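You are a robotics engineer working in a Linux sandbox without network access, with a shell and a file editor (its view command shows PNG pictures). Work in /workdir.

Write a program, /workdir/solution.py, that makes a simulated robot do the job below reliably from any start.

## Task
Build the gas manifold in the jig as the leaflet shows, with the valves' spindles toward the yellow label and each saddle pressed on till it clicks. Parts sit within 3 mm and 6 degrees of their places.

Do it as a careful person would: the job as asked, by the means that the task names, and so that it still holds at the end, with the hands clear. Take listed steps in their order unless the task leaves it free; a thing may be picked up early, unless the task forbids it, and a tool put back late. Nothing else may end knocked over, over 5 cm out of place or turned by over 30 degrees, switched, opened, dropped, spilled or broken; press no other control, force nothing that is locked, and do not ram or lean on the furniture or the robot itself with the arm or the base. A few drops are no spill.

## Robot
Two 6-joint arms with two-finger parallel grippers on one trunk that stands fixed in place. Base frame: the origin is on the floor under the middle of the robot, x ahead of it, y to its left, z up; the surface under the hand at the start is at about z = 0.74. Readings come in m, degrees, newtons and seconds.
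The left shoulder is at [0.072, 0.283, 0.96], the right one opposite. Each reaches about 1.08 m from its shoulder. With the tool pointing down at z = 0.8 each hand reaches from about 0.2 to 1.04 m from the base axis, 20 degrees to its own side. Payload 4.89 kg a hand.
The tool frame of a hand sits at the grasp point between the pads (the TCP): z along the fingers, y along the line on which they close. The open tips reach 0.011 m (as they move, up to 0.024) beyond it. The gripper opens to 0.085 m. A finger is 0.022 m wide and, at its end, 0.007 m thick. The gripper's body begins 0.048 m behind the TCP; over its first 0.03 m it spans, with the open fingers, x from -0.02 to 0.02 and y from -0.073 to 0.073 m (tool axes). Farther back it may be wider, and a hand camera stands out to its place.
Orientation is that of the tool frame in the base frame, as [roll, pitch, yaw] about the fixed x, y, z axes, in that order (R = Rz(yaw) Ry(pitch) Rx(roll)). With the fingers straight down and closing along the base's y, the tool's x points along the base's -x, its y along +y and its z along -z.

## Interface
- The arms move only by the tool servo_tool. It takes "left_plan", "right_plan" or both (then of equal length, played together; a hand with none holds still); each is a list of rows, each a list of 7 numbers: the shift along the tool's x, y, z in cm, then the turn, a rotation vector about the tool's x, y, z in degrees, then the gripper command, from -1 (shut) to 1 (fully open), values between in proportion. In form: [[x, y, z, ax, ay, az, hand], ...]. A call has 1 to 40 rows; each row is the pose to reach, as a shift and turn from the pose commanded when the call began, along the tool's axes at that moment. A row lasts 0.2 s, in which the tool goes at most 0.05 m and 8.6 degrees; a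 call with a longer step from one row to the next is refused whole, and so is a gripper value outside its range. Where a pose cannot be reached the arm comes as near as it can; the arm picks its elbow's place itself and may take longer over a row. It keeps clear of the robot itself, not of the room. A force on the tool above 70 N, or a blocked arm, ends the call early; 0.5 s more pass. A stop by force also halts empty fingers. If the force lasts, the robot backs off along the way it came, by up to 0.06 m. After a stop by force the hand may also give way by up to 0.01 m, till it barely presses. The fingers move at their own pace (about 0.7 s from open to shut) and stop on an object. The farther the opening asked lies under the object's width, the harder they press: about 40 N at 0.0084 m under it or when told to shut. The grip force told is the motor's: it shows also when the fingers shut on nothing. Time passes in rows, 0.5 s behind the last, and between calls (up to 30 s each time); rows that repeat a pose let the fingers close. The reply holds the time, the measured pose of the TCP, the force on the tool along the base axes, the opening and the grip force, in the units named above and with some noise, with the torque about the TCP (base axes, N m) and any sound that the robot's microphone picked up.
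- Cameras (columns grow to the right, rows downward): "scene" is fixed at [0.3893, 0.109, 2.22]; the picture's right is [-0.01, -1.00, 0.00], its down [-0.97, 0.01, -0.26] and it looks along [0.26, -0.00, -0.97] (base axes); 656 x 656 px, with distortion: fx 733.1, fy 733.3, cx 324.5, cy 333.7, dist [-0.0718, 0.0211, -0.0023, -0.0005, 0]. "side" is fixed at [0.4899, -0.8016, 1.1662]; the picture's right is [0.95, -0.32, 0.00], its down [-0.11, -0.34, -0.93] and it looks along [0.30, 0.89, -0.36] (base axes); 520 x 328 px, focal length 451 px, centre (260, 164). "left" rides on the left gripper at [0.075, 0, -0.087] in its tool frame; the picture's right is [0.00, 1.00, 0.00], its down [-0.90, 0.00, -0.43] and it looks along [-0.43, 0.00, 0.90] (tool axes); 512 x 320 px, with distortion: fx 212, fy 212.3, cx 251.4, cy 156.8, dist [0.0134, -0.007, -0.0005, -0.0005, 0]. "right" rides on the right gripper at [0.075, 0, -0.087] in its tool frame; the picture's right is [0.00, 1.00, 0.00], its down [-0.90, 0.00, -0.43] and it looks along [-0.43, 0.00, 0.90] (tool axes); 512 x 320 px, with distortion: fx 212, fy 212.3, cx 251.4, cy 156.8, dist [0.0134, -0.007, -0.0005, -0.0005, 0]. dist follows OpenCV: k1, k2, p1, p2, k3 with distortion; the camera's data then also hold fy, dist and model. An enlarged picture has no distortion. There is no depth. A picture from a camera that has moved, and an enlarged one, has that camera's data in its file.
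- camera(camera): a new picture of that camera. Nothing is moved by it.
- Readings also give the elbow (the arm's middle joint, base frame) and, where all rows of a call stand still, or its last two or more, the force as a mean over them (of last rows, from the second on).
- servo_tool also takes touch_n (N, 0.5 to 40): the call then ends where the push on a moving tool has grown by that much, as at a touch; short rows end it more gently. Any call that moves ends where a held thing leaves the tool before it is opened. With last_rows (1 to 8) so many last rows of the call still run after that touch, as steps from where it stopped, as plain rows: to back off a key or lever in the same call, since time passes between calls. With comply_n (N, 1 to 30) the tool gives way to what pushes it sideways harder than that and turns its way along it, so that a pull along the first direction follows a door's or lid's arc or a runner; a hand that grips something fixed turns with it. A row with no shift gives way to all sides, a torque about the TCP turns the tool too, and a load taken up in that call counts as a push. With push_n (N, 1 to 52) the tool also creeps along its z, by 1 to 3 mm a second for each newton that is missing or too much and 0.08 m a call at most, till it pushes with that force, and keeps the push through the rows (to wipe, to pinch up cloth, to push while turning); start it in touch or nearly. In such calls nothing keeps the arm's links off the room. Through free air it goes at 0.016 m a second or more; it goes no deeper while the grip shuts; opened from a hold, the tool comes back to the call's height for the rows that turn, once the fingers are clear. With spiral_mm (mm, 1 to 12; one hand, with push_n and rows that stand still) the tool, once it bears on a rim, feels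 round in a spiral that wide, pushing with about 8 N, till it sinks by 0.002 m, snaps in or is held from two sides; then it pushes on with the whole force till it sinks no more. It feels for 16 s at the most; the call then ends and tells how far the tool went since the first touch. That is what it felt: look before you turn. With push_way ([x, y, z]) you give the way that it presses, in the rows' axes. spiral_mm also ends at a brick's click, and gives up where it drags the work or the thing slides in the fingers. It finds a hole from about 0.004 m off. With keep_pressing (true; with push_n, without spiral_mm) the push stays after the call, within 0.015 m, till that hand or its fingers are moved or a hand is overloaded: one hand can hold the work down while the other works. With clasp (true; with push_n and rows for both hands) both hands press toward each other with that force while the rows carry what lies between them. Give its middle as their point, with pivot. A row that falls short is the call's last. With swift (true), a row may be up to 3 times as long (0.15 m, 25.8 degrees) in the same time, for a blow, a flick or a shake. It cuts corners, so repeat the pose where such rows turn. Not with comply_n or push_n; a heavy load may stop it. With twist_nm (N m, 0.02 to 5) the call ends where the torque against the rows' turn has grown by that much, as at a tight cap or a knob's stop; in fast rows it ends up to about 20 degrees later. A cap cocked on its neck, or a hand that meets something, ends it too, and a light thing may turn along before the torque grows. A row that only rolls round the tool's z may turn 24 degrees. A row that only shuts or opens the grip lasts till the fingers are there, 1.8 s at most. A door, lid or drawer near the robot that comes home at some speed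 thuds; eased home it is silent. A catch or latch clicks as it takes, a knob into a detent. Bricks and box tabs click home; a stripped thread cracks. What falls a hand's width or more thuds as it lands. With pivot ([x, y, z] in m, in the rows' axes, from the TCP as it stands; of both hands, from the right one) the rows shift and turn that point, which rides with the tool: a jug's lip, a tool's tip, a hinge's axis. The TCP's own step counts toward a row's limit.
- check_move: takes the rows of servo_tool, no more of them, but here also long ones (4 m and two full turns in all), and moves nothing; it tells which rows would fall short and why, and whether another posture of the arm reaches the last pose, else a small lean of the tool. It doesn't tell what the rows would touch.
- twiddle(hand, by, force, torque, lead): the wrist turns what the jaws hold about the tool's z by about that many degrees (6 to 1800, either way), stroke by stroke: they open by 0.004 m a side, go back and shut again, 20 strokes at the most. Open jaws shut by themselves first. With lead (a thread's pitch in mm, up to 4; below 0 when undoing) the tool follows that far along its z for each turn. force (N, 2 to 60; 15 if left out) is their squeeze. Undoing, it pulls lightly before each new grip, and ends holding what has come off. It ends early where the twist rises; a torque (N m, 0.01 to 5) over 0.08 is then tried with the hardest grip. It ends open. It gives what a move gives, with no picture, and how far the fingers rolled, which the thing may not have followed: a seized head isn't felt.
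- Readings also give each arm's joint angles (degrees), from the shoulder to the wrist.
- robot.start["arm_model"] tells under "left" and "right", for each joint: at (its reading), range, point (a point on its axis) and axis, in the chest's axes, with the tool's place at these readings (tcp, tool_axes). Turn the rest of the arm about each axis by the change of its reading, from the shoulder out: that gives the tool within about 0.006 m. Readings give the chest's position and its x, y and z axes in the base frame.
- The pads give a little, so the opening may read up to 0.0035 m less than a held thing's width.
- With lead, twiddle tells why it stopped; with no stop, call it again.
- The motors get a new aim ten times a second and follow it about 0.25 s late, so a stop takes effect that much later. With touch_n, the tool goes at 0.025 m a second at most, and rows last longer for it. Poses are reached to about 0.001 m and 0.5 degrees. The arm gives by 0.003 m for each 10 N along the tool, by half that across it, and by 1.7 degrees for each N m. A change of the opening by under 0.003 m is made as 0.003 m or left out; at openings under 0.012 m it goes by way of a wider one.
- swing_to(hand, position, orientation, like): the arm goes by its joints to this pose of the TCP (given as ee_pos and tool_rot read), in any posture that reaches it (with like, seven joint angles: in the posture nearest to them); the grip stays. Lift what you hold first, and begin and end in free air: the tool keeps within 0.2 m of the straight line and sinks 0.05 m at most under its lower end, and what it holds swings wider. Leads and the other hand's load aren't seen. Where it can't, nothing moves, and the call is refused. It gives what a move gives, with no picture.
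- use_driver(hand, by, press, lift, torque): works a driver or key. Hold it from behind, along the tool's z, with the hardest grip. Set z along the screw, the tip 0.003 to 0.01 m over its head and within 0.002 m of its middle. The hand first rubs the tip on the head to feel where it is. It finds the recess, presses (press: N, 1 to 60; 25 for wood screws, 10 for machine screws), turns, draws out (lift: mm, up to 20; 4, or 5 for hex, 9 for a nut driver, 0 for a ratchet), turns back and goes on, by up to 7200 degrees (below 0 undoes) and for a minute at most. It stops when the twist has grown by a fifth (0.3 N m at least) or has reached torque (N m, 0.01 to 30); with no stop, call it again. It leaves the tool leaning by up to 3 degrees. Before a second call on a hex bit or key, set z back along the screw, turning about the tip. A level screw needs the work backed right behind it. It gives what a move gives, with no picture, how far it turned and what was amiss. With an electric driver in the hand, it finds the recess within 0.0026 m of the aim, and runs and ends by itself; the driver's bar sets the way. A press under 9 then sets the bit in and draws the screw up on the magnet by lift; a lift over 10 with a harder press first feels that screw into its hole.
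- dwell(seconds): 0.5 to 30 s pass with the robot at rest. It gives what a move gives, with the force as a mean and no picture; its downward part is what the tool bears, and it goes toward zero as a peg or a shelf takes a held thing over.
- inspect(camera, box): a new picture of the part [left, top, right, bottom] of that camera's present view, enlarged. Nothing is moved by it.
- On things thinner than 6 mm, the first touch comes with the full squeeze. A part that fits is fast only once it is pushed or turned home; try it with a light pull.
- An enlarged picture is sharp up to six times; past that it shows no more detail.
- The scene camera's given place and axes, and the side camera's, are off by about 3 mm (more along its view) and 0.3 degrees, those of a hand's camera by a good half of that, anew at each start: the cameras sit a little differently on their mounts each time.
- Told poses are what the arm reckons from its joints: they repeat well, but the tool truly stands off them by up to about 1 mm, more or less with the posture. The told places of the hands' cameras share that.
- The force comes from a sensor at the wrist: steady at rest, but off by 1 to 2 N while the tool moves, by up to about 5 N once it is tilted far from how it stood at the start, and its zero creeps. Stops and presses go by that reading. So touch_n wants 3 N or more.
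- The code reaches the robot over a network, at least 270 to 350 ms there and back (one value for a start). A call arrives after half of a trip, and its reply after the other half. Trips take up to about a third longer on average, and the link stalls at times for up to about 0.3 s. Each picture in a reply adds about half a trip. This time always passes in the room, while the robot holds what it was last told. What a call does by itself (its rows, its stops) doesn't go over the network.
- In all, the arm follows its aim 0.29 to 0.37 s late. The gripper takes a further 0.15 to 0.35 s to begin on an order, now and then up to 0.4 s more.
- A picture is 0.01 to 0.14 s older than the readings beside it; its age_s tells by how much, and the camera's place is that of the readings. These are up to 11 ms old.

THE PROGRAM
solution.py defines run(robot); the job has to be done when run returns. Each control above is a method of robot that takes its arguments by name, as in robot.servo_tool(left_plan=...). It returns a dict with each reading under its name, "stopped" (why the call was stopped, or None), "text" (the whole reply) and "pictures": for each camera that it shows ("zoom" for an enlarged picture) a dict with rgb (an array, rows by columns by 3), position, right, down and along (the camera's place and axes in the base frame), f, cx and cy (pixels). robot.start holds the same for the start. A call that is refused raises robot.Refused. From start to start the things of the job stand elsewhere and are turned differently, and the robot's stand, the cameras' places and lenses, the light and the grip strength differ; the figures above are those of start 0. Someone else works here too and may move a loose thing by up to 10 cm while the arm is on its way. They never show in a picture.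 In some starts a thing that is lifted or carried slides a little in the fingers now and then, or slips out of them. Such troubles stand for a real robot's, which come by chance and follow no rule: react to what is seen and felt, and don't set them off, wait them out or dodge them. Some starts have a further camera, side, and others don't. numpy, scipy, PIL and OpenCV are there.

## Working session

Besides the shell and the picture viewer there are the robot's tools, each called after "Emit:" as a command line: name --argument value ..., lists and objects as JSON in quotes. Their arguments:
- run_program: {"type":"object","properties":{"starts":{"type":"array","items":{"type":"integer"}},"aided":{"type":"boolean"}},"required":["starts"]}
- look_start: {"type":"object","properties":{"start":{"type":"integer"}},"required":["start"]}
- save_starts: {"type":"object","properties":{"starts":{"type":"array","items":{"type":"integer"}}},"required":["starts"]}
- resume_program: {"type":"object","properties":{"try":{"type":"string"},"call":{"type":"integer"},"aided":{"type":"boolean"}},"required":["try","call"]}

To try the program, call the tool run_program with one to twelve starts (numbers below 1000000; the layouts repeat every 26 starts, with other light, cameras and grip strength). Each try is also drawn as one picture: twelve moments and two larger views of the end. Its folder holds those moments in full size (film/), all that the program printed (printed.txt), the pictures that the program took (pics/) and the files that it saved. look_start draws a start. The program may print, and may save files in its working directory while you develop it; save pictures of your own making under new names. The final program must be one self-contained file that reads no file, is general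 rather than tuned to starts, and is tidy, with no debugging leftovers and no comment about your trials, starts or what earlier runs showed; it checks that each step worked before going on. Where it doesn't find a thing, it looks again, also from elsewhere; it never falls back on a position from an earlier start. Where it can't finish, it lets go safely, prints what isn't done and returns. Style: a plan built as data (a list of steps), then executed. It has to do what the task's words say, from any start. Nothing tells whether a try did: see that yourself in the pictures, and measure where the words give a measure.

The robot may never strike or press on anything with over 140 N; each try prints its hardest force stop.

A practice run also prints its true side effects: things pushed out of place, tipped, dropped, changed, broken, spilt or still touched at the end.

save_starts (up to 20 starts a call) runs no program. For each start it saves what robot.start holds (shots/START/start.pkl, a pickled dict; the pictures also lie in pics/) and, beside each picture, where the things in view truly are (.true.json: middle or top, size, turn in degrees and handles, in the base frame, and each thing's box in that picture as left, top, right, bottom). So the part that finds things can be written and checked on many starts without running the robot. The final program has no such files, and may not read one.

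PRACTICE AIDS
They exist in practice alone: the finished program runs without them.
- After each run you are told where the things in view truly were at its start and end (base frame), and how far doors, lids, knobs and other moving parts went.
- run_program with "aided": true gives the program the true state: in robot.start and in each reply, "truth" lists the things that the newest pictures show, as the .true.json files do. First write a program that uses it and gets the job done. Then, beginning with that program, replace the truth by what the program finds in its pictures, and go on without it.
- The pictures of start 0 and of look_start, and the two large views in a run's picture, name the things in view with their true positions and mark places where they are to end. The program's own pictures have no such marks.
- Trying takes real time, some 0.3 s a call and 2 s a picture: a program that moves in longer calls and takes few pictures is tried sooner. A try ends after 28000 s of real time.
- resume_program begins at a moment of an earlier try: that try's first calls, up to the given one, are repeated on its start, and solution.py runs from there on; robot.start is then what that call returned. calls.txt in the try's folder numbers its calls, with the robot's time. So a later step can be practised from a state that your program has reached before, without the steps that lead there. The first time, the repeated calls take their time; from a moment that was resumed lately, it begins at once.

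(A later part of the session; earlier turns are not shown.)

```bash
cd /workdir && cat dev/src/10_geometry* dev/src/20_shapes* dev/src/30_vision*
```

```text
"""Builds the gas manifold: four valves, four seals, the pipe and four saddles.

Things are found by matching their shapes to pictures, moved by legs that a small
planner picks (with a stop on the bench where one grip won't do), and looked at again
before they count as done. Lengths are in mm and angles in degrees; a pose is a 4 x 4
matrix in the base frame.
"""
import itertools
from collections import Counter, namedtuple
from contextlib import suppress
from functools import lru_cache

import cv2
import numpy as np
from scipy.ndimage import gaussian_filter1d, map_coordinates
from scipy.spatial import ConvexHull
from scipy.spatial.transform import Rotation

BENCH_Z = 740.0
BENCH_AREA = np.array([[540.0, -640.0], [1260.0, 760.0]])
UP = np.array([0.0, 0.0, 1.0])


class Trouble(Exception):
    """A step didn't go as planned; the bench has to be looked at again."""


# ---------------------------------------------------------------- geometry

inv = np.linalg.inv


def unit(v):
    v = np.asarray(v, float)
    return v / (np.linalg.norm(v, axis=-1, keepdims=True) + 1e-12)


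def frame(axes=np.eye(3), origin=(0, 0, 0)):
    pose = np.eye(4)
    pose[:3, :3], pose[:3, 3] = axes, origin
    return pose


def shift(x=0.0, y=0.0, z=0.0):
    return frame(origin=(x, y, z))


def turn(x=0.0, y=0.0, z=0.0):
    return frame(Rotation.from_rotvec([x, y, z], degrees=True).as_matrix())


def turned_about(pose, point, rotation):
    """The pose, turned by a rotation vector about a point in the base frame."""
    return shift(*point) @ turn(*rotation) @ shift(*-point) @ pose


def rotation_of(pose):
    return Rotation.from_matrix(pose[:3, :3]).as_rotvec(degrees=True)


def apply(pose, points):
    """Points carried by one pose, or by each of a stack of poses."""
    moved = points @ np.swapaxes(pose[..., :3, :3], -1, -2)
    return moved + (pose[:3, 3] if pose.ndim == 2 else pose[:, None, :3, 3])


def apart(a, b, point=np.zeros(3)):
    """Distance (at a point that both carry) and angle between two poses."""
    return (np.linalg.norm(apply(a, point) - apply(b, point)),
            np.linalg.norm(rotation_of(inv(a) @ b)))


def ramp(value, zero, one):
    return np.clip((value - zero) / (one - zero), 0, 1)


def disc(radius):
    return cv2.getStructuringElement(cv2.MORPH_ELLIPSE, (2 * int(radius) + 1,) * 2)


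# ---------------------------------------------------------------- shapes

GREEN, GOLD, RED, BLUE, DARK, PALE = range(6)
NO_COLOUR = -1
Solid = namedtuple("Solid", "quads normals edges edge_normals colours")


def loft(colour, loops, ring=False):
    """A solid whose skin runs through loops of points; a ring joins its last to its first."""
    loops = np.asarray(loops, float)
    if ring:
        loops = np.concatenate([loops, loops[:1]])
    else:
        caps = loops[[0, -1]].mean(1, keepdims=True).repeat(loops.shape[1], 1)
        loops = np.concatenate([caps[:1], loops, caps[1:]])
    for loops in (loops, loops[:, ::-1]):
        beside = np.roll(loops, -1, 1)
        quads = np.stack([loops[:-1], beside[:-1], beside[1:], loops[1:]], 2)
        normals = np.cross(quads[:, :, 2] - quads[:, :, 0], quads[:, :, 3] - quads[:, :, 1])
        if (normals * quads[:, :, 0]).sum() > 0:
            break
    normals = unit(normals)
    edges = np.concatenate([quads[:, :, [0, 1]], quads[:, :, [0, 3]]])
    pairs = np.concatenate([np.stack([normals, np.roll(normals, 1, k)], 2) for k in (0, 1)])
    return Solid(quads.reshape(-1, 4, 3), normals.reshape(-1, 3), edges.reshape(-1, 2, 3),
                 pairs.reshape(-1, 2, 3), np.full(normals.size // 3, colour))


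def section(axis, at, outline):
    """A flat outline, set across an axis (0, 1 or 2) at a place along it."""
    return np.insert(np.asarray(outline, float), axis, at, axis=1)


def rect(a, b, centre=(0, 0)):
    return np.array([(-a, -b), (a, -b), (a, b), (-a, b)]) + centre


def circle(radius, centre=(0, 0), sides=20):
    angles = np.arange(sides) * 2 * np.pi / sides
    return radius * np.stack([np.cos(angles), np.sin(angles)], 1) + centre


def prism(colour, axis, span, outline):
    return loft(colour, [section(axis, at, outline) for at in span])


def lathe(colour, axis, profile, centre=(0, 0), sides=20, ring=False):
    return loft(colour, [section(axis, at, circle(r, centre, sides)) for at, r in profile], ring)


def channel(colour, x, half_width, walls):
    """A U along x. Each wall is an (outer, inner) pair of (y, z) points, from a tip inward."""
    half = np.array(walls, float)
    return loft(colour, [[(x - half_width, *outer), (x + half_width, *outer),
                          (x + half_width, *inner), (x - half_width, *inner)]
                         for outer, inner in np.concatenate([half, half[::-1] * [-1, 1]])])


class Shape:
    """A rigid thing made of coloured solids."""

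    def __init__(self, *solids):
        self.quads, self.normals, self.edges, self.edge_normals, self.colours = (
            np.concatenate(field) for field in zip(*solids))
        self.creased = (self.edge_normals[:, 0] * self.edge_normals[:, 1]).sum(1) < 0.85
        self.lengths = np.linalg.norm(self.edges[:, 1] - self.edges[:, 0], axis=1)
        self.corners = np.unique(self.quads.reshape(-1, 3), axis=0)
        self.middle = (self.corners.min(0) + self.corners.max(0)) / 2
        self.radius = np.linalg.norm(self.corners - self.middle, axis=1).max()

    @lru_cache(None)
    def skin(self, step):
        """Points all over the surface, about a step apart."""
        points = []
        for a, b, c, d in self.quads:
            sides = np.linalg.norm([[b - a, c - d], [d - a, c - b]], axis=2).max(1)
            u, v = (np.linspace(0, 1, int(side / step) + 2)[:, None] for side in sides)
            near, far = a + u * (b - a), d + u * (c - d)
            points.append((near + v[:, None] * (far - near)).reshape(-1, 3))
        points = np.concatenate(points)
        points = points[np.argsort(-np.linalg.norm(points - self.middle, axis=1))]
        return points[np.unique(np.round(points / step * 1.2), axis=0, return_index=True)[1]]

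    def cast(self, eye, rays):
        """For rays from the eye: the multiple of each that hits the shape, and the colour hit."""
        depth = ((self.quads[:, 0] - eye) * self.normals).sum(1)
        front = depth < 0
        quads = self.quads[front] - eye
        inside = True
        for k in range(4):
            inside = inside & (rays @ np.cross(quads[:, k - 1], quads[:, k]).T <= 0)
        reach = np.where(inside, depth[front] / np.minimum(rays @ self.normals[front].T, -1e-9), np.inf)
        nearest = reach.min(1)
        return nearest, np.where(nearest < np.inf, self.colours[front][reach.argmin(1)], NO_COLOUR)

    def outline(self, eye, step):
        """Points, a step apart, and directions on the edges that may show from the eye."""
        front = np.einsum("ekj,ej->ek", self.edge_normals, eye - self.edges[:, 0]) > 0
        shown = np.flatnonzero((front[:, 0] != front[:, 1]) | (front[:, 0] & self.creased))
        ends = np.cumsum(self.lengths[shown])
        marks = np.arange(step / 2, ends[-1], step)
        index = np.searchsorted(ends, marks)
        edges = self.edges[shown[index]]
        ways = unit(edges[:, 1] - edges[:, 0])
        return edges[:, 1] - ways * (ends[index] - marks)[:, None], ways


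NESTS = (-112.5, -37.5, 37.5, 112.5)
POST_TOP = 44
PIPE_SEAT = shift(z=POST_TOP)
PEGS = (-63, -21, 21, 63)
BOTH = (-1, 1)


def bevelled(a, b, bevel):
    return [(-a, bevel - b), (bevel - a, -b), (a - bevel, -b), (a, bevel - b),
            (a, b - bevel), (a - bevel, b), (bevel - a, b), (-a, b - bevel)]


def bent_tube(colour, radius, line):
    """A tube along a line of (x, z) points."""
    line = np.array([(x, 0, z) for x, z in line], float)
    across = np.cross(unit(np.gradient(line, axis=0)), [0, 1, 0])
    return loft(colour, [[point + a * side + [0, b, 0] for a, b in circle(radius)]
                         for point, side in zip(line, across)])


# The jig's x runs toward the pipe's inlet and its y away from the label. Each part is
# described as it sits in the jig, with z = 0 under it.
LABEL = prism(GOLD, 2, (8.2, 8.4), rect(55, 5, (0, -33)))
JIG = Shape(
    prism(DARK, 2, (0, 8.2), rect(204.6, 40.5)),
    LABEL,
    prism(PALE, 1, (-12, 12), [(-180.8, 8.2), (-190.9, 8.2), (-190.9, 67.8), (-184.8, 67.8), (-180.8, 62.8)]),
    *(channel(PALE, 160 * side, 9, [((28, 59.1), (24.6, 59.1)), ((28, 53.2), (20.65, 53.2)),
                                    ((28, 8.2), (20.65, POST_TOP))]) for side in BOTH),
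    *(loft(BLUE, [section(2, z, rect(19.7 - inset, 21.65 - inset, (x, 0)))
                  for z, inset in ((8.2, 0), (24, 0), (24, 3.55), (19.85, 6.1), (16, 6.1))])
      for x in NESTS))
BOARD = Shape(
    loft(PALE, [section(2, z, rect(84 - inset, 28 - inset)) for z, inset in ((0, 0), (6, 0), (8, 2))]),
    *(lathe(PALE, 2, [(8, 6), (20, 6)], (x, 0)) for x in PEGS))
LEAFLET = Shape(prism(PALE, 0, (-211, 211), [(0, 0), (153, 266), (155, 265), (2, 0)]),
                prism(PALE, 2, (0, 2), rect(211, 95, (0, 97))))
VALVE = Shape(
    loft(PALE, [section(2, z, bevelled(13 - inset, 14.7 - inset, 1.01 - inset))
                for z, inset in ((0, 1), (1, 0), (19, 0), (20, 1))]),
    prism(PALE, 0, (-11, 11), [(-10, 20), (10, 20), (10, 24.45), (8.3, 26), (-8.3, 26), (-10, 24.45)]),
    *(prism(PALE, 1, (9.5 * b, 13.5 * b),
            np.array([(8.6, 20), (12.5, 20), (12.5, 26), (10.95, 26), (8.6, 22.3)]) * [a, 1])
      for a in BOTH for b in BOTH),
    lathe(GOLD, 2, [(26, 4.03), (33.5, 4.03), (36, 2.9)]),
    lathe(DARK, 2, [(35.9, 2), (36.05, 2)]),
    lathe(PALE, 1, [(-14.7, 5.3), (-20.7, 5.3)], (0, 14)),
    lathe(GOLD, 1, [(-20.7, 3.2), (-45.7, 3.2)], (0, 14)),
    lathe(GOLD, 1, [(14.7, 4.83), (23.6, 4.83)], (0, 14), sides=6))
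SEAL = Shape(lathe(RED, 2, [(0, 4.4), (0, 7.78), (5, 7.78), (5, 4.4)], sides=24, ring=True))
PIPE = Shape(
    lathe(DARK, 0, [(-179.7, 8.95), (-171, 8.95)], (0, 11.1)),
    bent_tube(DARK, 8.12, [(-171, 11.1), (160, 11.1), (168, 11.3), (176, 14), (187, 23), (199, 39), (210, 46),
                           (220, 46), (231, 42.5), (242, 37), (252, 35)]),
    lathe(PALE, 0, [(252, 10), (269.6, 10)], (0, 35)),
    *(lathe(PALE, 0, [(x + 10.3 * side, 8.2), (x + 11.6 * side, 8.2)], (0, 11.1)) for x in NESTS for side in BOTH),
    *(prism(PALE, 2, (0, 2.2), rect(6.6, 19.55, (160 * side, 0))) for side in BOTH))
SADDLE = Shape(
    channel(GOLD, 0, 8, [((13.03, 0), (11.9, 0)), ((12.98, 2.5), (10.5, 2.5)), ((12.63, 21.9), (10.58, 21.9)),
                         ((12.03, 26), (9.3, 23.33)), ((6, 30.7), (4.65, 28.55))]),
    *(prism(DARK, 1, (12.7 * side, 13.05 * side), rect(4, 2.25, (0, 5.65))) for side in BOTH))


def tip_depth(opening):
    """How far the finger tips reach beyond the tool's origin."""
    return np.sqrt(57.5 ** 2 - (opening / 2 - 5.7) ** 2) - 33


def finger_solids(opening, sections):
    """Both fingers' share of (z, half width, inner y, outer y) sections, y counted from the pads."""
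    return [loft(DARK, [section(2, z, rect(half, (outer - inner) / 2, (0, side * (opening + inner + outer) / 2)))
                        for z, half, inner, outer in sections]) for side in BOTH]


def pads(opening):
    """The rubber pads, and the strip of their backing that the hand's camera sees."""
    tip = tip_depth(opening)
    corner = circle(4, (7, tip - 4), 16)[:5]
    rubber = [(11, tip - 37.5), *corner, *corner[::-1] * [-1, 1], (-11, tip - 37.5)]
    backing = [*rubber[:5], (7.4, tip - 37.5)]
    return Shape(*(prism(DARK, 1, side * (opening / 2 + np.array(span)), outline)
                   for side in BOTH for span, outline in (((0, 1.4), rubber), ((1.4, 6.7), backing))))


@lru_cache(None)
def fingers(opening):
    tip = tip_depth(opening)
    return Shape(*finger_solids(opening, [(tip, 8.7, 0, 7), (tip - 2.3, 11, 0, 7), (tip - 37.5, 11, 0, 7)]),
                 *finger_solids(opening, [(tip - 5, 8, 7, 12), (tip - 27, 8, 7, 14), (tip - 34, 15, 3, 18),
                                          (tip - 46, 19, 1, 28)]))


@lru_cache(None)
def hand_body(opening):
    half = opening / 2
    return Shape(
        *finger_solids(opening, [(tip_depth(opening) - 46, 20, 1, 28), (-52, 20, 3 - 0.6 * half, 46.5 - 0.37 * half)]),
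        loft(DARK, [section(2, z, rect(20, y)) for z, y in ((-52, 46.5 + 0.63 * half), (-78, 61 + 0.28 * half))]),
        lathe(DARK, 2, [(-72, 30), (-90, 39), (-200, 42)], sides=12),
        prism(DARK, 2, (-115, -82), rect(28, 15, (67, 0))),
        prism(DARK, 2, (-115, -72), rect(13, 15, (-44, 0))))


# ---------------------------------------------------------------- vision

EDGE_WAYS = 8
Placed = namedtuple("Placed", "shape pose")
Match = namedtuple("Match", "score pose")
Fit = namedtuple("Fit", "evidence share pose")
Trace = namedtuple("Trace", "points pixels normals")


def colour_maps(rgb):
    """How much each pixel belongs to each of the colours."""
    r, g, b = np.moveaxis(rgb, 2, 0)
    total = r + g + b + 30
    warm, yellow = (r - g) / total, (g - b) / total
    blue = ramp(yellow, -0.05, -0.12)
    red = ramp(warm, 0.10, 0.20)
    green = ramp(warm, -0.05, -0.11) * (1 - blue)
    rest = (1 - blue) * (1 - red) * (1 - green)
    gold = rest * ramp(yellow, 0.03, 0.09)
    dark = rest * ramp(total, 330, 230)
    return np.stack([green, gold, red, blue, dark, (rest - dark) * ramp(yellow, 0.26, 0.12)])


def edge_maps(rgb):
    """How much of an edge lies near each pixel, for each direction of its normal."""
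    smooth = cv2.GaussianBlur(rgb, (0, 0), 0.7)
    dx, dy = (cv2.Sobel(smooth, cv2.CV_32F, *order) / 8 for order in ((1, 0), (0, 1)))
    xx, yy, xy = (dx * dx).sum(2), (dy * dy).sum(2), (dx * dy).sum(2)
    weight = (xx + yy) / (xx + yy + 60) / (xx + yy + 1e-3) ** 3
    maps = []
    for angle in np.arange(EDGE_WAYS) * np.pi / EDGE_WAYS:
        c, s = float(np.cos(angle)), float(np.sin(angle))
        edge = weight * (c * c * xx + 2 * c * s * xy + s * s * yy) ** 3
        maps.append(cv2.GaussianBlur(edge, (0, 0), 0.7) - 0.5 * cv2.GaussianBlur(edge, (0, 0), 5))
    return np.stack(maps) / 0.7


class Picture:
    """An undistorted picture with its camera's pose, and the parts of the hand that are in it."""

    def __init__(self, rgb, pose, focal, centre):
        self.rgb, self.pose, self.focal = np.asarray(rgb, np.float32), pose, focal
        self.centre, self.eye = np.asarray(centre, float), pose[:3, 3]
        self.size = np.array(self.rgb.shape[1::-1])
        self.reductions, self.layers, self.hand = {}, None, []

    @classmethod
    def from_reply(cls, data, pose=None):
        if pose is None:
            axes = Rotation.from_matrix(np.array([data["right"], data["down"], data["along"]]).T)
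            pose = frame(axes.as_matrix(), np.array(data["position"]) * 1000)
        return cls(data["rgb"], pose, data["f"], (data["cx"], data["cy"]))

    def project(self, points):
        local = (points - self.eye) @ self.pose[:3, :3]
        return local[..., :2] / np.maximum(local[..., 2:], 1) * self.focal + self.centre

    def rays(self, pixels):
        flat = (pixels - self.centre) / self.focal
        return np.insert(flat, 2, 1, axis=-1) @ self.pose[:3, :3].T

    def on_plane(self, pixels, point, normal=UP):
        rays = self.rays(pixels)
        return self.eye + rays * ((point - self.eye) @ normal / (rays @ normal))[..., None]

    def grain(self, point):
        """The size of a pixel at a point."""
        return max((point - self.eye) @ self.pose[:3, 2], 1) / self.focal

    def holds(self, pixels, margin=3):
        return ((pixels >= margin) & (pixels < self.size - margin)).all(-1)

    def reduced(self, point, grain):
        """This picture, shrunk till a pixel covers about that grain at the point."""
        level = max(0, round(3 * np.log2(grain / self.grain(point))))
        if level not in self.reductions:
            scale = 2 ** (-level / 3)
            rgb = cv2.resize(self.rgb, None, fx=scale, fy=scale, interpolation=cv2.INTER_AREA)
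            small = Picture(rgb, self.pose, self.focal * scale, (self.centre + 0.5) * scale - 0.5)
            small.layers = np.concatenate([colour_maps(rgb), edge_maps(rgb)])
            self.reductions[level] = small
        return self.reductions[level]

    def cast(self, things, rays):
        """Reach and colour of the first of the things that each ray meets."""
        reach, colour = np.full(len(rays), np.inf), np.full(len(rays), NO_COLOUR)
        for thing in things:
            hit, tint = thing.shape.cast(apply(inv(thing.pose), self.eye), rays @ thing.pose[:3, :3])
            reach, colour = np.minimum(reach, hit), np.where(hit < reach, tint, colour)
        return reach, colour

    def trace(self, thing, others, spacing):
        """The points of a thing's edges that show in this picture, some pixels apart."""
        step = spacing * self.grain(apply(thing.pose, thing.shape.middle))
        points, ways = thing.shape.outline(apply(inv(thing.pose), self.eye), step)
        points, ways = apply(thing.pose, points), ways @ thing.pose[:3, :3].T
        pixels = self.project(points)
        keep = np.flatnonzero(self.holds(pixels))
        rays = points[keep] - self.eye
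        keep = keep[self.cast([thing, *others], rays)[0] > 1 - 0.4 / np.linalg.norm(rays, axis=1)]
        along = unit(self.project(points[keep] + 0.1 * ways[keep]) - pixels[keep])
        return Trace(points[keep], pixels[keep], along[:, ::-1] * [1, -1])

    def silhouette(self, things, margin=0, colour=None):
        """Where the things, or their parts of one colour, are in the picture."""
        mask = np.zeros(self.size[::-1], np.uint8)
        for shape, pose in ((thing.shape, thing.pose) for thing in things):
            quads = shape.quads if colour is None else shape.quads[shape.colours == colour]
            for quad in self.project(apply(pose, quads)):
                cv2.fillConvexPoly(mask, np.round(quad).astype(np.int32), 1)
        return cv2.dilate(mask, disc(margin)) > 0

    def template(self, thing, others):
        """Layers, pixels and weights whose weighted sum tells how well the thing shows:
        half of it from edges, half from the change of colour across them."""
        _, pixels, normals = self.trace(thing, others, 2.5)
        if len(pixels) < 12:
            return []
        ways = np.round(np.arctan2(normals[:, 1], normals[:, 0]) / np.pi * EDGE_WAYS).astype(int)
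        sides = np.stack([pixels + 1.2 * normals, pixels - 1.2 * normals])
        colours = self.cast([thing, *others], self.rays(sides.reshape(-1, 2)))[1].reshape(2, -1)
        terms = [(6 + ways % EDGE_WAYS, pixels, np.full(len(ways), 0.5 / len(ways)))]
        borders = {colour: (colours == colour) & (colours[::-1] != colour) for colour in set(thing.shape.colours)}
        total = sum(np.sqrt(border.sum()) for border in borders.values())
        for colour, border in borders.items():
            count = border.sum()
            if count:
                weight = np.full(count, 0.5 / np.sqrt(count) / total)
                terms += [(np.full(count, colour), sides[border], weight),
                          (np.full(count, colour), sides[::-1][border], -weight)]
        layers, places, weights = (np.concatenate(field) for field in zip(*terms))
        return list(zip(layers.tolist(), np.round(places).astype(int).tolist(), weights.tolist()))


def search(picture, shape, poses, radius, grain, others=(), normal=UP):
    """Slides the shape, from each of the poses, over a plane to where it shows best.
    Returns the matches, the best first."""
    middle = apply(poses[0], shape.middle)
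    view = picture.reduced(middle, grain)
    reach = int(np.ceil(radius / view.grain(middle)))
    width, height = view.size
    matches = []
    for pose in poses:
        scores = np.zeros((2 * reach + 1,) * 2, np.float32)
        for layer, (u, v), weight in view.template(Placed(shape, pose), others):
            left, top = max(u - reach, 0), max(v - reach, 0)
            right, bottom = min(u + reach + 1, width), min(v + reach + 1, height)
            scores[top - v + reach:bottom - v + reach, left - u + reach:right - u + reach] += (
                weight * view.layers[layer, top:bottom, left:right])
        row, column = np.unravel_index(scores.argmax(), scores.shape)
        middle = apply(pose, shape.middle)
        found = view.on_plane(view.project(middle) + [column - reach, row - reach], middle, normal)
        matches.append(Match(float(scores[row, column]), shift(*found - middle) @ pose))
    return sorted(matches, key=score_of, reverse=True)


def edges_near(rgb, pixels, normals, reach):
    """Offsets along the normals, and strengths, of the edges near the pixels."""
    steps = np.arange(-reach - 3, reach + 4)
    line = pixels[:, None] + normals[:, None] * steps[:, None]
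    beside = normals[:, None, ::-1] * [1.5, -1.5]
    profile = sum(cv2.remap(rgb, (line + k * beside).astype(np.float32), None, cv2.INTER_LINEAR,
                            borderMode=cv2.BORDER_REPLICATE) for k in (-1, 0, 1)) / 3
    slope = np.linalg.norm(gaussian_filter1d(profile, 1.0, axis=1, order=1), axis=2)[:, 2:-2]
    before, here, after = slope[:, :-2], slope[:, 1:-1], slope[:, 2:]
    peak = (here > before) & (here >= after) & (here > 2.5)
    fraction = 0.5 * (before - after) / np.where(peak, before - 2 * here + after, 1)
    return steps[3:-3] + fraction * peak, peak * here / (here + 10)


def refine(pictures, shape, pose, slack, grain, others=(), axes=np.eye(3), about=None, swell=0.35):
    """Fits the shape's edges to those of the pictures. The slack tells how far the pose may
    be off: three shifts and three turns, along the axes, about a point of the shape.
    A seventh unknown lets the thing look a little larger or smaller than it is."""
    about = shape.middle if about is None else about
    stiffness = np.diag(10 / np.array([*slack, swell]) ** 2)
    moved = np.zeros(7)
    for blur in (1.5, 1.0, 0.6, 0.3, 0.2):
        pivot, middle = apply(pose, about), apply(pose, shape.middle)
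        jacobians, observations = [], []
        for picture in pictures:
            points, pixels, normals = picture.trace(Placed(shape, pose), [*others, *picture.hand], 3)
            if len(points) < 12:
                continue
            motions = [*axes.T, *(np.cross(np.radians(axis), points - pivot) for axis in axes.T),
                       (points - middle) / shape.radius]
            jacobians.append(np.stack([((picture.project(points + 0.01 * motion) - pixels) * normals).sum(1) * 100
                                       for motion in motions], 1))
            spread = max(0.9, blur * grain / picture.grain(pivot))
            observations.append((*edges_near(picture.rgb, pixels, normals, int(3 * spread) + 2), spread))
        step = np.zeros(7)
        for _ in range(10):
            hessian, gradient = stiffness.copy(), -stiffness @ moved
            for jacobian, (offsets, strengths, spread) in zip(jacobians, observations):
                votes = strengths * np.exp(-0.5 * ((offsets - (jacobian @ step)[:, None]) / spread) ** 2)
                support = votes.sum(1) + 0.15
                hessian += jacobian.T @ (jacobian * (1 - 0.15 / support)[:, None])
                gradient += jacobian.T @ ((votes * offsets).sum(1) / support)
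            step = np.linalg.solve(hessian, gradient)
        moved[:6] += step[:6]
        pose = shift(*axes @ step[:3]) @ turned_about(pose, pivot, axes @ step[3:6])
    return pose


def judge(pictures, shape, pose, others=()):
    """How far the pictures bear out a pose. The share is that of its outline which has an edge
    within about a pixel; the evidence weighs the length that has against the length that hasn't."""
    evidence, votes = 0, [np.zeros(6)]
    for picture in pictures:
        points, pixels, normals = picture.trace(Placed(shape, pose), [*others, *picture.hand], 3)
        if len(points):
            offsets, strengths = edges_near(picture.rgb, pixels, normals, 4)
            votes.append((strengths * np.exp(-0.5 * (offsets / 0.9) ** 2)).max(1))
            evidence += np.log((votes[-1] + 0.05) / 0.15).sum() * 3 * picture.grain(points[0])
    return Fit(evidence, (np.concatenate(votes) > 0.1).mean(), pose)


def score_of(match):
    return match.score


def best(fits):
    return max(fits, key=lambda fit: fit.evidence)


def locate(picture, kind, poses, radius, slack, others=(), axes=np.eye(3), normal=UP, about=None, tries=2):
    """Searches from the poses, fits the best finds and their look-alikes, and returns the best fit."""
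    shape, grain, hiding = kind.shape, kind.grain, [*others, *picture.hand]
    fitted = []
    for _, pose in search(picture, shape, poses, radius, grain, hiding, normal)[:tries]:
        pose = search(picture, shape, [pose], min(radius, 4 * grain), grain, hiding, normal)[0].pose
        fitted += [refine([picture], shape, pose, slack, blur, others, axes, about) for blur in (grain, grain / 2)]
    fit = best(judge([picture], shape, pose, others) for pose in fitted)
    rivals = [refine([picture], shape, fit.pose @ rival, slack, grain, others, axes, about) for rival in kind.rivals]
    return best([fit, *(judge([picture], shape, pose, others) for pose in rivals)])


def stray_point(pictures, kind, point, others):
    """The place near a point where pictures from several sides show a kind's colours,
    though the known things don't have them there; None if there is none."""
    grid = point + np.stack(np.meshgrid(*[np.arange(-60, 61, 4)] * 2, np.arange(-40, 50, 4)), -1).reshape(-1, 3)
    grid = grid[grid[:, 2] > BENCH_Z]
    alike = [RED] if RED in kind.colours else [GOLD, PALE]
    densities = []
    for picture in pictures:
        view = picture.reduced(point, 1.2)
        rays = view.rays(np.indices(view.size).reshape(2, -1).T)
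        known = np.isin(view.cast([*others, *picture.hand], rays)[1], alike).reshape(view.size).T
        odd = view.layers[kind.colours].max(0) * (cv2.dilate(np.uint8(known), disc(1)) == 0)
        density = cv2.GaussianBlur(odd, (0, 0), 5 / view.grain(point), borderType=cv2.BORDER_CONSTANT)
        densities.append(map_coordinates(density, view.project(grid).T[::-1], order=1))
    agreed = np.sum(densities, 0) - np.max(densities, 0)
    LOG(" stray", agreed.max().round(2), grid[agreed.argmax()].round())
    return np.average(grid, 0, ramp(agreed / agreed.max(), 0.8, 1) * (
        np.linalg.norm(grid - grid[agreed.argmax()], axis=1) < 20)) if agreed.max() > 0.15 else None


def recognise(pictures, kind, point, others):
    """Finds a thing that may lie in any way at a point, from pictures from several sides."""
    shape, grain, fits = kind.shape, kind.grain, [Fit(0, 0, None)]
    poses = [shift(*point) @ turn(z=yaw) @ tumble
             for tumble in kind.tumbles() for yaw in np.arange(0, 360, kind.yaw_step)]
    taken = [apply(other.pose, shape.middle) for other in others if other.shape is shape]
    for picture in pictures:
        if best(fits).share > 0.75:
            break
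        for _, pose in search(picture, shape, poses, 0.4 * shape.radius + 6, grain, normal=picture.pose[:3, 2])[:20]:
            ray = unit(apply(pose, shape.middle) - picture.eye)
            pose = max((shift(*depth * ray) @ pose for depth in range(-24, 25, 3)), key=lambda pose: sum(
                search(other, shape, [pose], 2, 1.5 * grain)[0].score for other in pictures if other is not picture))
            for blur in (2 * grain, grain):
                pose = refine(pictures, shape, pose, (5, 5, 5, 15, 15, 15), blur, others, swell=0.05)
            middle = apply(pose, shape.middle)
            if (all(np.linalg.norm(middle - other) > 4 for other in taken)
                    and np.linalg.norm(middle - point) < 0.5 * shape.radius + 12
                    and apply(pose, shape.corners)[:, 2].min() > BENCH_Z - 3):
                fits.append(judge(pictures, shape, pose, others))
    return best(fits)
```

```bash
cd /workdir && cat dev/src/40_kinds* dev/src/50_bench* dev/src/60_reach*
```

```text
# ---------------------------------------------------------------- kinds of things

Hold = namedtuple("Hold", "axis centre width size cover cost")
Grips = namedtuple("Grips", "poses widths costs families")


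def rest_poses(shape, balance, twins):
    """The ways a shape can lie on the bench, steadiest first, each with the angle at which it tips."""
    rests = []
    for plane in np.unique(ConvexHull(shape.corners).equations.round(4), axis=0):
        lying = frame(Rotation.align_vectors([UP], [-plane[:3]])[0].as_matrix())
        lying = shift(*-apply(lying, shape.middle)[:2], -plane[3]) @ lying
        corners, centre = apply(lying, shape.corners), apply(lying, balance)
        foot = cv2.convexHull(corners[corners[:, 2] < 0.5, :2].astype(np.float32))
        margin = cv2.pointPolygonTest(foot, centre[:2].tolist(), True)
        rests.append((np.degrees(np.arctan2(margin, centre[2])), lying))
    kept = []
    for tipping, lying in sorted(rests, key=lambda rest: -rest[0]):
        if tipping > 10 and all((lying @ twin)[2, :3] @ other[2, :3] < 0.985 for twin in twins for _, other in kept):
            kept.append((tipping, lying))
    return kept


def grip_families(shape, hold):
    """For each way from which the hand can come to a hold: the tool poses, in the part's frame,
    whose pads meet its two faces and nothing else, and their costs."""
    skin = shape.skin(0.8) - hold.centre
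    axis = unit(hold.axis)
    across = skin @ axis
    flat = skin - np.outer(across, axis)
    distance = np.linalg.norm(flat, axis=1)
    faces = [flat[(distance < hold.size) & (abs(across * side - hold.width / 2) < 0.35)] for side in BOTH]
    jutting = flat[(abs(across) > hold.width / 2 + 0.8) & (distance < 70)][::2]
    first = unit(np.cross(axis, UP if abs(axis[2]) < 0.9 else [1, 0, 0]))
    for angle in np.radians(np.arange(0, 360, 15)):
        z = np.cos(angle) * first + np.sin(angle) * np.cross(axis, first)
        x = np.cross(axis, z)
        deepest = min(14, 78 + (flat @ z)[abs(flat @ x) < 95].min())
        family = []
        for aside in (-10, -8, -4, 0, 4, 8, 10):
            full = 0
            for depth in np.arange(-4.5, deepest):
                if ((abs(jutting @ x - aside) < 12) & (jutting @ z < depth + 1)).any() or full > 3:
                    break
                cover = min(((abs(face @ x - aside) < 10) & (face @ z < depth - 1)).mean() for face in faces)
                full += cover > 0.99
                if cover >= hold.cover:
                    family.append((hold.centre + aside * x + (depth - tip_depth(hold.width)) * z,
                                   hold.cost + 2 * (1 - cover) + abs(aside) / 16 - 0.08 * full))
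        for side in BOTH if family else ():
            yield [(frame(np.stack([side * x, side * axis, z], 1), origin), cost) for origin, cost in family]


class Kind:
    """What is known of one kind of thing.

    colours: its telltale ones. grain: the size of detail by which it is recognised.
    plain: how well it matches in plain view.
    yaw_step: how finely its turn is searched. usual: how it lies at the start.
    twins: turns that leave it the same. holds: pairs of faces to grip it by.
    squeeze: how far under its width the fingers are sent. lean: the best angle between its
    axis and the fingers, if there is one. wobble: how far it is expected to turn between them.
    slides, rivals: shifts along its x, and turns, after which it may look much the same.
    soft: whether a grip squashes it.
    """

    def __init__(self, name, shape, colours, grain, plain, yaw_step, usual=np.eye(4), twins=(np.eye(4),),
                 balance=None, holds=(), squeeze=10, lean=None, wobble=5, slides=(0,), rivals=(), soft=False):
        self.name, self.shape, self.colours = name, shape, colours
        self.grain, self.plain, self.yaw_step = grain, plain, yaw_step
        self.twins, self.slides, self.rivals = twins, slides, rivals
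        self.holds, self.squeeze, self.lean, self.wobble, self.soft = holds, squeeze, lean, wobble, soft
        corners = apply(usual, shape.corners)
        self.usual = shift(*-apply(usual, shape.middle)[:2], -corners[:, 2].min()) @ usual
        self.rests = rest_poses(shape, np.array(balance, float), twins) if holds else []
        self.steady = [(tipping, rest) for tipping, rest in self.rests if tipping > 20]

    def tumbles(self):
        """Its resting poses and poses with every other side up, all about its middle."""
        heights = np.linspace(-0.99, 0.99, 100)
        ups = [np.sqrt(1 - z * z) * np.array(level(137.5 * n)) + z * UP for n, z in enumerate(heights)]
        kept = []
        for up in [rest[2, :3] for _, rest in self.rests] + ups:
            alike = np.array(self.twins)[:, :3, :3] @ up
            if self.yaw_step == 360 or all((alike @ other).max() < 0.98 for other in kept):
                kept.append(up)
        return [frame(Rotation.align_vectors([UP], [up])[0].as_matrix()) @ shift(*-self.shape.middle) for up in kept]

    @lru_cache(None)
    def grips(self):
        found, known = [], np.zeros((0, 3, 3))
        for hold in self.holds:
            for family in grip_families(self.shape, hold):
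                axes = family[0][0][:3, :3]
                if len(self.twins) == 1 or not (abs(known - axes).max((1, 2)) < 0.01).any():
                    known = np.concatenate([known, np.array(self.twins)[:, :3, :3] @ axes])
                    toll = 0 if self.lean is None else abs(np.degrees(np.arccos(abs(axes[2, 2]))) - self.lean) / 12
                    found += [(pose, hold.width, cost + toll, len(known)) for pose, cost in family]
        return Grips(*(np.array(field) for field in zip(*found)))


def level(angle):
    return np.cos(np.radians(angle)), np.sin(np.radians(angle)), 0


JIG_KIND = Kind("jig", JIG, [BLUE], 2.0, 0.72, 3)
BOARD_KIND = Kind("seal board", BOARD, [PALE], 2.0, 0.85, 5)
LEAFLET_KIND = Kind("leaflet", LEAFLET, [PALE], 6.0, 0.8, 4)
VALVE_KIND = Kind(
    "valve", VALVE, [GOLD, PALE], 1.0, 0.5, 7.5, balance=(0, -1.5, 12),
    rivals=[turn(z=angle) for angle in (90, 180, 270)],
    holds=[Hold((1, 0, 0), (0, 0, 13), 26, 14, 0.25, 0),
           Hold((0, 1, 0), (0, -11.05, 14), 69.3, 6, 0.7, 4),
           Hold((0, 1, 0), (0, 0, 10), 29.4, 17, 0.1, 4),
           Hold((0, 0, 1), (0, 0, 18), 36, 4, 0.9, 4),
           *(Hold(level(angle), (0, 0, 30), 8.06, 3.6, 0.55, 6) for angle in range(0, 180, 18))])
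SEAL_KIND = Kind(
    "seal", SEAL, [RED], 0.7, 0.8, 360, balance=(0, 0, 2.5),
    twins=[side @ turn(z=angle) for side in (np.eye(4), shift(z=5) @ turn(x=180)) for angle in range(0, 360, 15)],
    holds=[Hold((0, 1, 0), (0, 0, 2.5), 15.6, 4, 0.15, 0), Hold((0, 0, 1), (0, 0, 2.5), 5, 8, 0.4, 2)],
    squeeze=1.7, lean=30, wobble=1, soft=True)
PIPE_KIND = Kind(
    "pipe", PIPE, [DARK], 2.0, 0.7, 2, balance=(55, 0, 14), slides=range(-30, 31, 6),
    holds=[Hold((0, np.cos(roll), np.sin(roll)), (x, 0, 11.1), 16.24, 10, 0.6, abs(x - 60) / 15 + 4 * abs(roll))
           for x in (0, 60, 75) for roll in np.radians([0, -36, 36, -54, 54])])
SADDLE_KIND = Kind(
    "saddle", SADDLE, [GOLD], 0.9, 0.7, 10, usual=turn(y=90), twins=[np.eye(4), turn(z=180)], balance=(0, 0, 17.5),
    holds=[Hold((0, 1, 0), (0, 0, 16), 25.6, 14, 0.13, 0),
           Hold((1, 0, 0), (0, 0, 19), 16, 14, 0.4, 4),
           Hold((0, 0.615, 0.789), (0, -2, 14.17), 35.9, 10, 0.3, 5)])


class Thing:
    def __init__(self, kind, pose):
        self.kind, self.shape, self.pose = kind, kind.shape, pose
        self.built = False
        self.seen_close = False

    @property
    def middle(self):
        return apply(self.pose, self.shape.middle)


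# ---------------------------------------------------------------- the bench

TOP_GRAIN = 0.8
BEYOND_REACH = 80
FOUND, SURE = 0.45, 0.62
LYING = (10, 10, 0.02, 0.02, 0.02, 10)
GRID = (BENCH_AREA[1] - BENCH_AREA[0]).astype(int)


def patches(rows, columns):
    """The corners of overlapping patches that cover the bench."""
    size = (BENCH_AREA[1] - BENCH_AREA[0]) / (rows, columns)
    return [section(2, BENCH_Z + 10, rect(*size / 2 + 15, BENCH_AREA[0] + size * np.add(index, 0.5)))
            for index in np.ndindex(rows, columns)]


def top_view(tiles, masks=None):
    """Pictures from one place, joined into one that looks straight down; and where it has content."""
    eye = tiles[0].eye
    size = (GRID[::-1] / TOP_GRAIN).astype(int)
    view = Picture(np.zeros((*size[::-1], 3)), frame([[0, -1, 0], [-1, 0, 0], [0, 0, -1]], eye),
                   (eye[2] - BENCH_Z) / TOP_GRAIN, (BENCH_AREA[1] - eye[:2])[::-1] / TOP_GRAIN)
    weights = np.zeros(size[::-1], np.float32)
    for tile, mask in zip(tiles, masks or [False] * len(tiles)):
        quad = np.float32([(0.4, 0.4), (0.6, 0.4), (0.6, 0.6), (0.4, 0.6)] * tile.size)
        warp = cv2.getPerspectiveTransform(quad, np.float32(view.project(eye + tile.rays(quad) * 500)))
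        content = np.pad(np.ones(tile.size[::-1], np.uint8) & ~np.asarray(mask), 1)
        weight = cv2.warpPerspective(cv2.distanceTransform(content, cv2.DIST_L2, 3)[1:-1, 1:-1] ** 2, warp, size)
        view.rgb += weight[..., None] * cv2.warpPerspective(tile.rgb, warp, size, borderMode=cv2.BORDER_REPLICATE)
        weights += weight
    view.rgb /= np.maximum(weights, 1e-3)[..., None]
    return view, weights > 9


def peaks_of(mask, scale, least):
    """The pixels where a mask is densest, densest first, no two within about twice the scale."""
    shrink = max(1, int(scale / TOP_GRAIN / 4))
    small = cv2.resize(np.float32(mask), None, fx=1 / shrink, fy=1 / shrink, interpolation=cv2.INTER_AREA)
    sigma = scale / TOP_GRAIN / shrink
    density = cv2.GaussianBlur(small, (0, 0), sigma, borderType=cv2.BORDER_CONSTANT)
    while density.max() * 2 * np.pi * scale ** 2 > least:
        peak = cv2.minMaxLoc(density)[3]
        yield (np.array(peak) + 0.5) * shrink - 0.5
        cv2.circle(density, peak, int(2.5 * sigma), 0, -1)


def to_grid(mask):
    """A top view's mask as a map over the bench, indexed by x and y in mm."""
    return cv2.resize(np.uint8(mask[::-1, ::-1]), tuple(GRID[::-1]), interpolation=cv2.INTER_NEAREST) > 0


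def cells(points):
    index = np.clip((points[..., :2] - BENCH_AREA[0] + 0.5).astype(np.int32), 0, GRID - 1)
    return index[..., 0], index[..., 1]


Spot = namedtuple("Spot", "score point kinds")


class Bench:
    """What lies on the bench, as far as it has been seen. Spots are patches that couldn't be
    told from afar; doubts are places where what seemed to lie there did not."""

    def __init__(self):
        self.things, self.spots, self.doubts = [], [], []
        self.top = np.zeros(GRID, bool)
        self.bare = np.zeros(GRID, bool)
        self.clutter = np.zeros(GRID, bool)

    def all(self, *kinds):
        return [thing for thing in self.things if thing.kind in kinds]

    def loose(self, kind):
        return [thing for thing in self.all(kind) if not thing.built]

    @property
    def jig(self):
        return next(iter(self.all(JIG_KIND)), None)

    def near(self, point, distance, but=None):
        return [thing for thing in self.things if thing is not but
                and np.linalg.norm(thing.middle - point) < distance + thing.shape.radius]

    def on_jig(self, point):
        return self.jig and (abs(apply(inv(self.jig.pose), point)[:2]) < JIG.corners.max(0)[:2] + 8).all()

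    def pipe_shadow(self, margin=0):
        """Points on the bench under the place where the pipe goes, and a margin round them."""
        line = np.linspace(PIPE.corners.min(0), PIPE.corners.max(0), 90) * [1, 0, 0]
        return apply(self.jig.pose, (line[:, None] + section(2, 0, circle(margin))).reshape(-1, 3))

    def at_seat(self, step, thing):
        """Whether a thing lies on or close by the step's seat."""
        return np.linalg.norm(thing.middle - apply(self.jig.pose @ step.seat, thing.shape.middle)) < 10

    def add_examined(self, thing):
        """Adds a thing that was taken for clutter from afar."""
        thing.seen_close = True
        self.things.append(thing)
        _, labels, stats, centres = cv2.connectedComponentsWithStats(np.uint8(self.clutter))
        distances = np.linalg.norm(centres[:, ::-1] + BENCH_AREA[0] - thing.middle[:2], axis=1)
        self.clutter &= ~((stats[:, cv2.CC_STAT_AREA] < 4000) & (distances < 70))[labels]

    def correct(self, thing, pose, about):
        """Notes a pose seen from close by. What is built follows the jig, and what was only
        surveyed shares the survey's error."""
        offset = apply(pose, about) - apply(thing.pose, about)
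        for other in self.things:
            if thing.kind is JIG_KIND and other.built:
                other.pose = pose @ inv(thing.pose) @ other.pose
            elif not (thing.seen_close or other.seen_close or other is thing) and np.linalg.norm(offset) < 12:
                other.pose = shift(*offset[:2]) @ other.pose
        thing.pose, thing.seen_close = pose, True

    def forget_loose(self):
        self.things = [thing for thing in self.things if thing.built or thing.kind in (JIG_KIND, LEAFLET_KIND)]
        self.spots = []
        self.bare[:] = self.clutter[:] = False

    def survey(self, view, content):
        """Adds the things that a top view shows, and notes where the bench is bare or cluttered."""
        if self.jig:
            fit = locate(view, JIG_KIND, [self.jig.pose], 20, LYING, self.near(self.jig.middle, 0, self.jig))
            if fit.share > 0.7 and fit.evidence > 200:
                aligned = shift(*(self.jig.pose - fit.pose)[:2, 3]) @ view.pose
                view = Picture(view.rgb, aligned, view.focal, view.centre)
                self.check_built(view, content)
        colours = colour_maps(cv2.GaussianBlur(view.rgb, (0, 0), 0.7)) > 0.5
        green = cv2.morphologyEx(np.uint8(colours[GREEN] & content), cv2.MORPH_OPEN, disc(2))
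        top = self.bench_top(green) & content
        odd = top & ~colours[GREEN]
        for leaflet in self.all(LEAFLET_KIND):
            fit = locate(view, LEAFLET_KIND, [leaflet.pose], 30, LYING)
            LOG(' leaflet', round(fit.share, 2), round(fit.evidence), (fit.pose - leaflet.pose)[:2, 3].round(1))
            if fit.share > 0.5 and fit.evidence > 200:
                leaflet.pose = fit.pose
        self.find_large(view, LEAFLET_KIND, odd & colours[PALE], 90, 8000, 110, range(-122, -57, 4))
        sought = odd & ~view.silhouette(self.all(LEAFLET_KIND), 7)
        bulky, huge = (cv2.morphologyEx(np.uint8(sought), cv2.MORPH_OPEN, disc(radius / TOP_GRAIN))
                       for radius in (28, 65))
        sought &= huge == 0
        sought[:int(BEYOND_REACH / TOP_GRAIN)] = False
        for kind, *sizes in ((JIG_KIND, 100, 1500, 45), (BOARD_KIND, 40, 2500, 25), (PIPE_KIND, 120, 1500, 110)):
            mask = sought & colours[kind.colours].any(0) & ~view.silhouette(self.things, 4)
            self.find_large(view, kind, mask, *sizes)
        if self.jig and not self.all(PIPE_KIND):
            self.find_pipe_on_jig(view)
        bulky &= ~view.silhouette(self.things, 20)
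        self.find_small(view, sought & (colours[RED] | (cv2.dilate(bulky, disc(10)) == 0)), colours)
        unknown = np.uint8(odd & ~view.silhouette(self.things, 6))
        self.top |= to_grid(top)
        self.bare |= to_grid(green > 0)
        self.clutter |= to_grid(cv2.morphologyEx(unknown, cv2.MORPH_OPEN, disc(2)) > 0)
        self.clutter &= ~self.bare

    def check_built(self, view, content):
        """Forgets built parts that no longer show on their seats, as long as nothing covers or holds them."""
        built = [thing for thing in self.things if thing.built]
        for thing in [thing for thing in built if thing.kind is PIPE_KIND] or built:
            place = view.project(apply(thing.pose, thing.shape.corners))
            if (view.holds(place).all() and content[tuple(place.astype(int).T[::-1])].all()
                    and all(other.kind is not SADDLE_KIND for other in built)):
                near = self.near(thing.middle, 20, thing)
                pose = locate(view, thing.kind, [thing.pose], 2, (1, 1, 0.1, 0.1, 0.1, 0.5), near, tries=1).pose
                score = search(view, thing.shape, [pose], 0, thing.kind.grain, near)[0].score / thing.kind.plain
                LOG(' check', thing.kind.name, round(score, 2)) if score < 0.7 else 0
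                if score < FOUND:
                    self.things.remove(thing)

    @staticmethod
    def bench_top(green):
        """The convex region round the large green patches."""
        _, labels, stats, _ = cv2.connectedComponentsWithStats(green)
        large = np.flatnonzero(stats[1:, cv2.CC_STAT_AREA] > 0.05 * green.sum()) + 1
        top = np.zeros_like(green)
        if len(large):
            cv2.fillConvexPoly(top, cv2.convexHull(cv2.findNonZero(np.uint8(np.isin(labels, large)))), 1)
        return cv2.erode(top, disc(4)) > 0

    def floor_at(self, view, pixel):
        """The height of what a pixel shows: of a thing that a part can lie on, or else of the bench."""
        ray = view.rays(pixel[None])
        reach = view.cast([thing for thing in self.things if thing.built or not thing.kind.holds], ray)[0][0]
        return BENCH_Z if np.isinf(reach) else view.eye[2] + reach * ray[0, 2]

    def match_at(self, view, kind, pixel, radius, rests, yaws=None, floor=BENCH_Z):
        """The best match of a kind that lies in one of these ways near a pixel."""
        poses = []
        for rest in rests:
            place = view.on_plane(pixel, (floor + apply(rest, kind.shape.middle)[2]) * UP)
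            poses += [shift(*place[:2], floor) @ turn(z=yaw) @ rest for yaw in yaws or np.arange(0, 360, kind.yaw_step)]
        _, share, pose = locate(view, kind, poses, radius, LYING, tries=3)
        return Match(share * search(view, kind.shape, [pose], 0, kind.grain)[0].score / kind.plain, pose)

    def find_large(self, view, kind, mask, scale, least, radius, yaws=None):
        if self.all(kind):
            return
        found = Match(FOUND, None)
        for rests in filter(None, ([kind.usual], [rest for _, rest in kind.rests])):
            for pixel, _ in zip(peaks_of(mask, scale, least), range(4)):
                if found.score < SURE:
                    found = max(found, self.match_at(view, kind, pixel, radius, rests, yaws), key=score_of)
        LOG(' big', kind.name, round(found.score, 2), found.pose is not None and found.pose[:2, 3].round())
        if found.pose is not None:
            self.things.append(Thing(kind, found.pose))

    def find_pipe_on_jig(self, view):
        seated = self.jig.pose @ PIPE_SEAT
        poses = [seated @ turn(z=yaw) @ shift(z=11) @ turn(x=roll) @ shift(z=-11)
                 for yaw in range(-20, 21, 2) for roll in range(0, 360, 45)]
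        fit = locate(view, PIPE_KIND, poses, 60, (10, 10, 2, 20, 2, 5), axes=seated[:3, :3], tries=5)
        LOG(' pipe on jig', round(fit.share, 2), round(fit.evidence), (inv(seated) @ fit.pose)[:3, 3].round(), rotation_of(inv(seated) @ fit.pose).round())
        if fit.share > 0.8 and fit.evidence > 400:
            self.things.append(Thing(PIPE_KIND, fit.pose))

    def find_small(self, view, odd, colours):
        """Explains what is left, patch by patch, as seals, valves or saddles, or notes it as a spot."""
        left = ~view.silhouette(self.things, 4)
        for colour in (GOLD, RED):
            left |= colours[colour] & ~view.silhouette(self.things, 4, colour)
        left &= odd
        for kinds, mask, radius in (([SEAL_KIND], colours[RED], 8), ([VALVE_KIND, SADDLE_KIND], ~colours[RED], 18)):
            for pixel in peaks_of(left & mask, 9, 25):
                u, v = np.round(pixel).astype(int)
                if (left & mask)[max(v - 16, 0):v + 17, max(u - 16, 0):u + 17].sum() * TOP_GRAIN ** 2 < 25:
                    continue
                floor = self.floor_at(view, pixel)
                point = view.on_plane(pixel, (floor + 8) * UP)
                (score, pose), kind = self.best_small(view, kinds, pixel, radius, floor)
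                LOG(' small', kind.name, round(score, 2), pose[:3, 3].round())
                found = Thing(kind, pose)
                if score < FOUND or self.on_jig(point) or any(np.linalg.norm(point - at) < 40 for at in self.doubts):
                    self.spots.append(Spot(score, point, kinds))
                elif all(np.linalg.norm(found.middle - old.middle) > 14 for old in self.all(kind)):
                    self.things.append(found)
                    left &= ~view.silhouette([found], 4)

    def best_small(self, view, kinds, pixel, radius, floor):
        matches = [(self.match_at(view, kind, pixel, radius, [kind.usual], floor=floor), kind) for kind in kinds]
        if max(match.score for match, _ in matches) < SURE:
            matches += [(self.match_at(view, kind, pixel, radius, [rest for _, rest in kind.rests], floor=floor), kind)
                        for kind in kinds]
        return max(matches, key=lambda pair: pair[0].score)


# ---------------------------------------------------------------- the arms' reach

SIDES = LEFT, RIGHT = 1, -1
UPPER_ARM, FOREARM, WRIST_ASIDE, WRIST, TOOL = 425.0, 392.0, 134.0, 100.0, 242.0
JOINT_LIMITS = np.array([(-160, 160), (-85, 105), (12, 155), (-55, 260), (25, 155), (-171, 171)])
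DOWN = turn(y=180)


def shoulder(side):
    return np.array([60.0, 420.0 * side, 960.0])


def reach_to(places):
    """How far places on the bench are from the nearer shoulder."""
    return np.minimum(*(np.linalg.norm(places - shoulder(side)[:2], axis=-1) for side in SIDES))


def arm_plane(heading):
    """Level unit vectors along and across the plane in which an arm bends."""
    c, s = np.cos(heading), np.sin(heading)
    return np.stack([c, s, 0 * c], -1), np.stack([-s, c, 0 * c], -1)


def posture(side, tools):
    """For a stack of tool poses: the six joint angles (with a straight elbow out of reach) and points in the arm."""
    x, z = tools[:, :3, 0], tools[:, :3, 2]
    wrist = tools[:, :3, 3] - TOOL * z - shoulder(side)
    distance = np.maximum(np.hypot(*wrist.T[:2]), WRIST_ASIDE)
    heading = np.arctan2(wrist[:, 1], wrist[:, 0]) + side * np.arcsin(WRIST_ASIDE / distance)
    along, across = arm_plane(heading)
    link = unit(np.cross(z, across))
    end = wrist - WRIST * link + side * WRIST_ASIDE * across
    stretch = ((end * end).sum(1) - UPPER_ARM ** 2 - FOREARM ** 2) / (2 * UPPER_ARM * FOREARM)
    bend = np.arccos(np.clip(stretch, -1, 1))
    lean = (np.arctan2((end * along).sum(1), end[:, 2])
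            - np.arctan2(FOREARM * np.sin(bend), UPPER_ARM + FOREARM * np.cos(bend)))
    joints = np.degrees(np.stack([
        heading, lean, bend, lean + bend + np.arctan2(link[:, 2], (link * along).sum(1)),
        np.pi / 2 + side * np.arcsin(np.clip((z * across).sum(1), -1, 1)),
        np.arctan2((np.cross(x, link) * z).sum(1), -(link * x).sum(1))], 1))
    elbow = UPPER_ARM * (np.sin(lean)[:, None] * along + np.cos(lean)[:, None] * UP)
    points = [(elbow + end) / 2, (elbow + 3 * end) / 4, end, end - side * 70 * across, wrist - WRIST * link, wrist]
    return joints, np.stack(points, 1) + shoulder(side)


def tool_poses(side, joints):
    """The tool poses for a stack of joint angles."""
    heading, lean, bend, pitch, swing, roll = np.radians(joints).T[:, :, None]
    along, across = arm_plane(heading[:, 0])
    pitch, swing = pitch - lean - bend, side * (swing - np.pi / 2)
    end = sum(length * (np.sin(angle) * along + np.cos(angle) * UP)
              for length, angle in ((UPPER_ARM, lean), (FOREARM, lean + bend)))
    link = np.cos(pitch) * along + np.sin(pitch) * UP
    z = np.cos(swing) * np.cross(across, link) + np.sin(swing) * across
    x = Rotation.from_rotvec(roll * z).apply(-link)
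    origin = shoulder(side) + end + WRIST * link - side * WRIST_ASIDE * across + TOOL * z
    poses = np.tile(np.eye(4), (len(joints), 1, 1))
    poses[:, :3] = np.stack([x, np.cross(z, x), z, origin], 2)
    return poses


def joint_room(joints):
    """How far the nearest joint is from its limit; negative out of reach."""
    return np.minimum(joints - JOINT_LIMITS[:, 0], JOINT_LIMITS[:, 1] - joints).min(1)


def in_rows(poses_at):
    """The fewest even samples of a path that a row can each go."""
    count = 1
    while True:
        poses = poses_at(np.linspace(0, 1, count + 1)[:, None])
        steps = inv(poses[:-1]) @ poses[1:]
        excess = max(np.linalg.norm(steps[:, :3, 3], axis=1).max() / 46,
                     np.degrees(Rotation.from_matrix(steps[:, :3, :3]).magnitude()).max() / 8.2)
        if excess <= 1:
            return list(poses[1:])
        count = max(count + 1, int(count * excess))


def straight(start, end):
    """Rows along a straight line."""
    rotation = rotation_of(end @ inv(start))
    return in_rows(lambda shares: np.array([
        shift(*share * (end - start)[:3, 3]) @ turned_about(start, start[:3, 3], share * rotation)
        for share in shares]))


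def swing(side, start, end, even):
    """Rows along which the joints turn evenly; if even, the height changes evenly too, without a dip."""
    joints = posture(side, np.array([start, end]))[0]

    def poses_at(shares):
        poses = tool_poses(side, joints[0] + shares * (joints[1] - joints[0]))
        if even:
            poses[:, 2, 3] = start[2, 3] + shares[:, 0] * (end - start)[2, 3]
        return poses

    return in_rows(poses_at)
```

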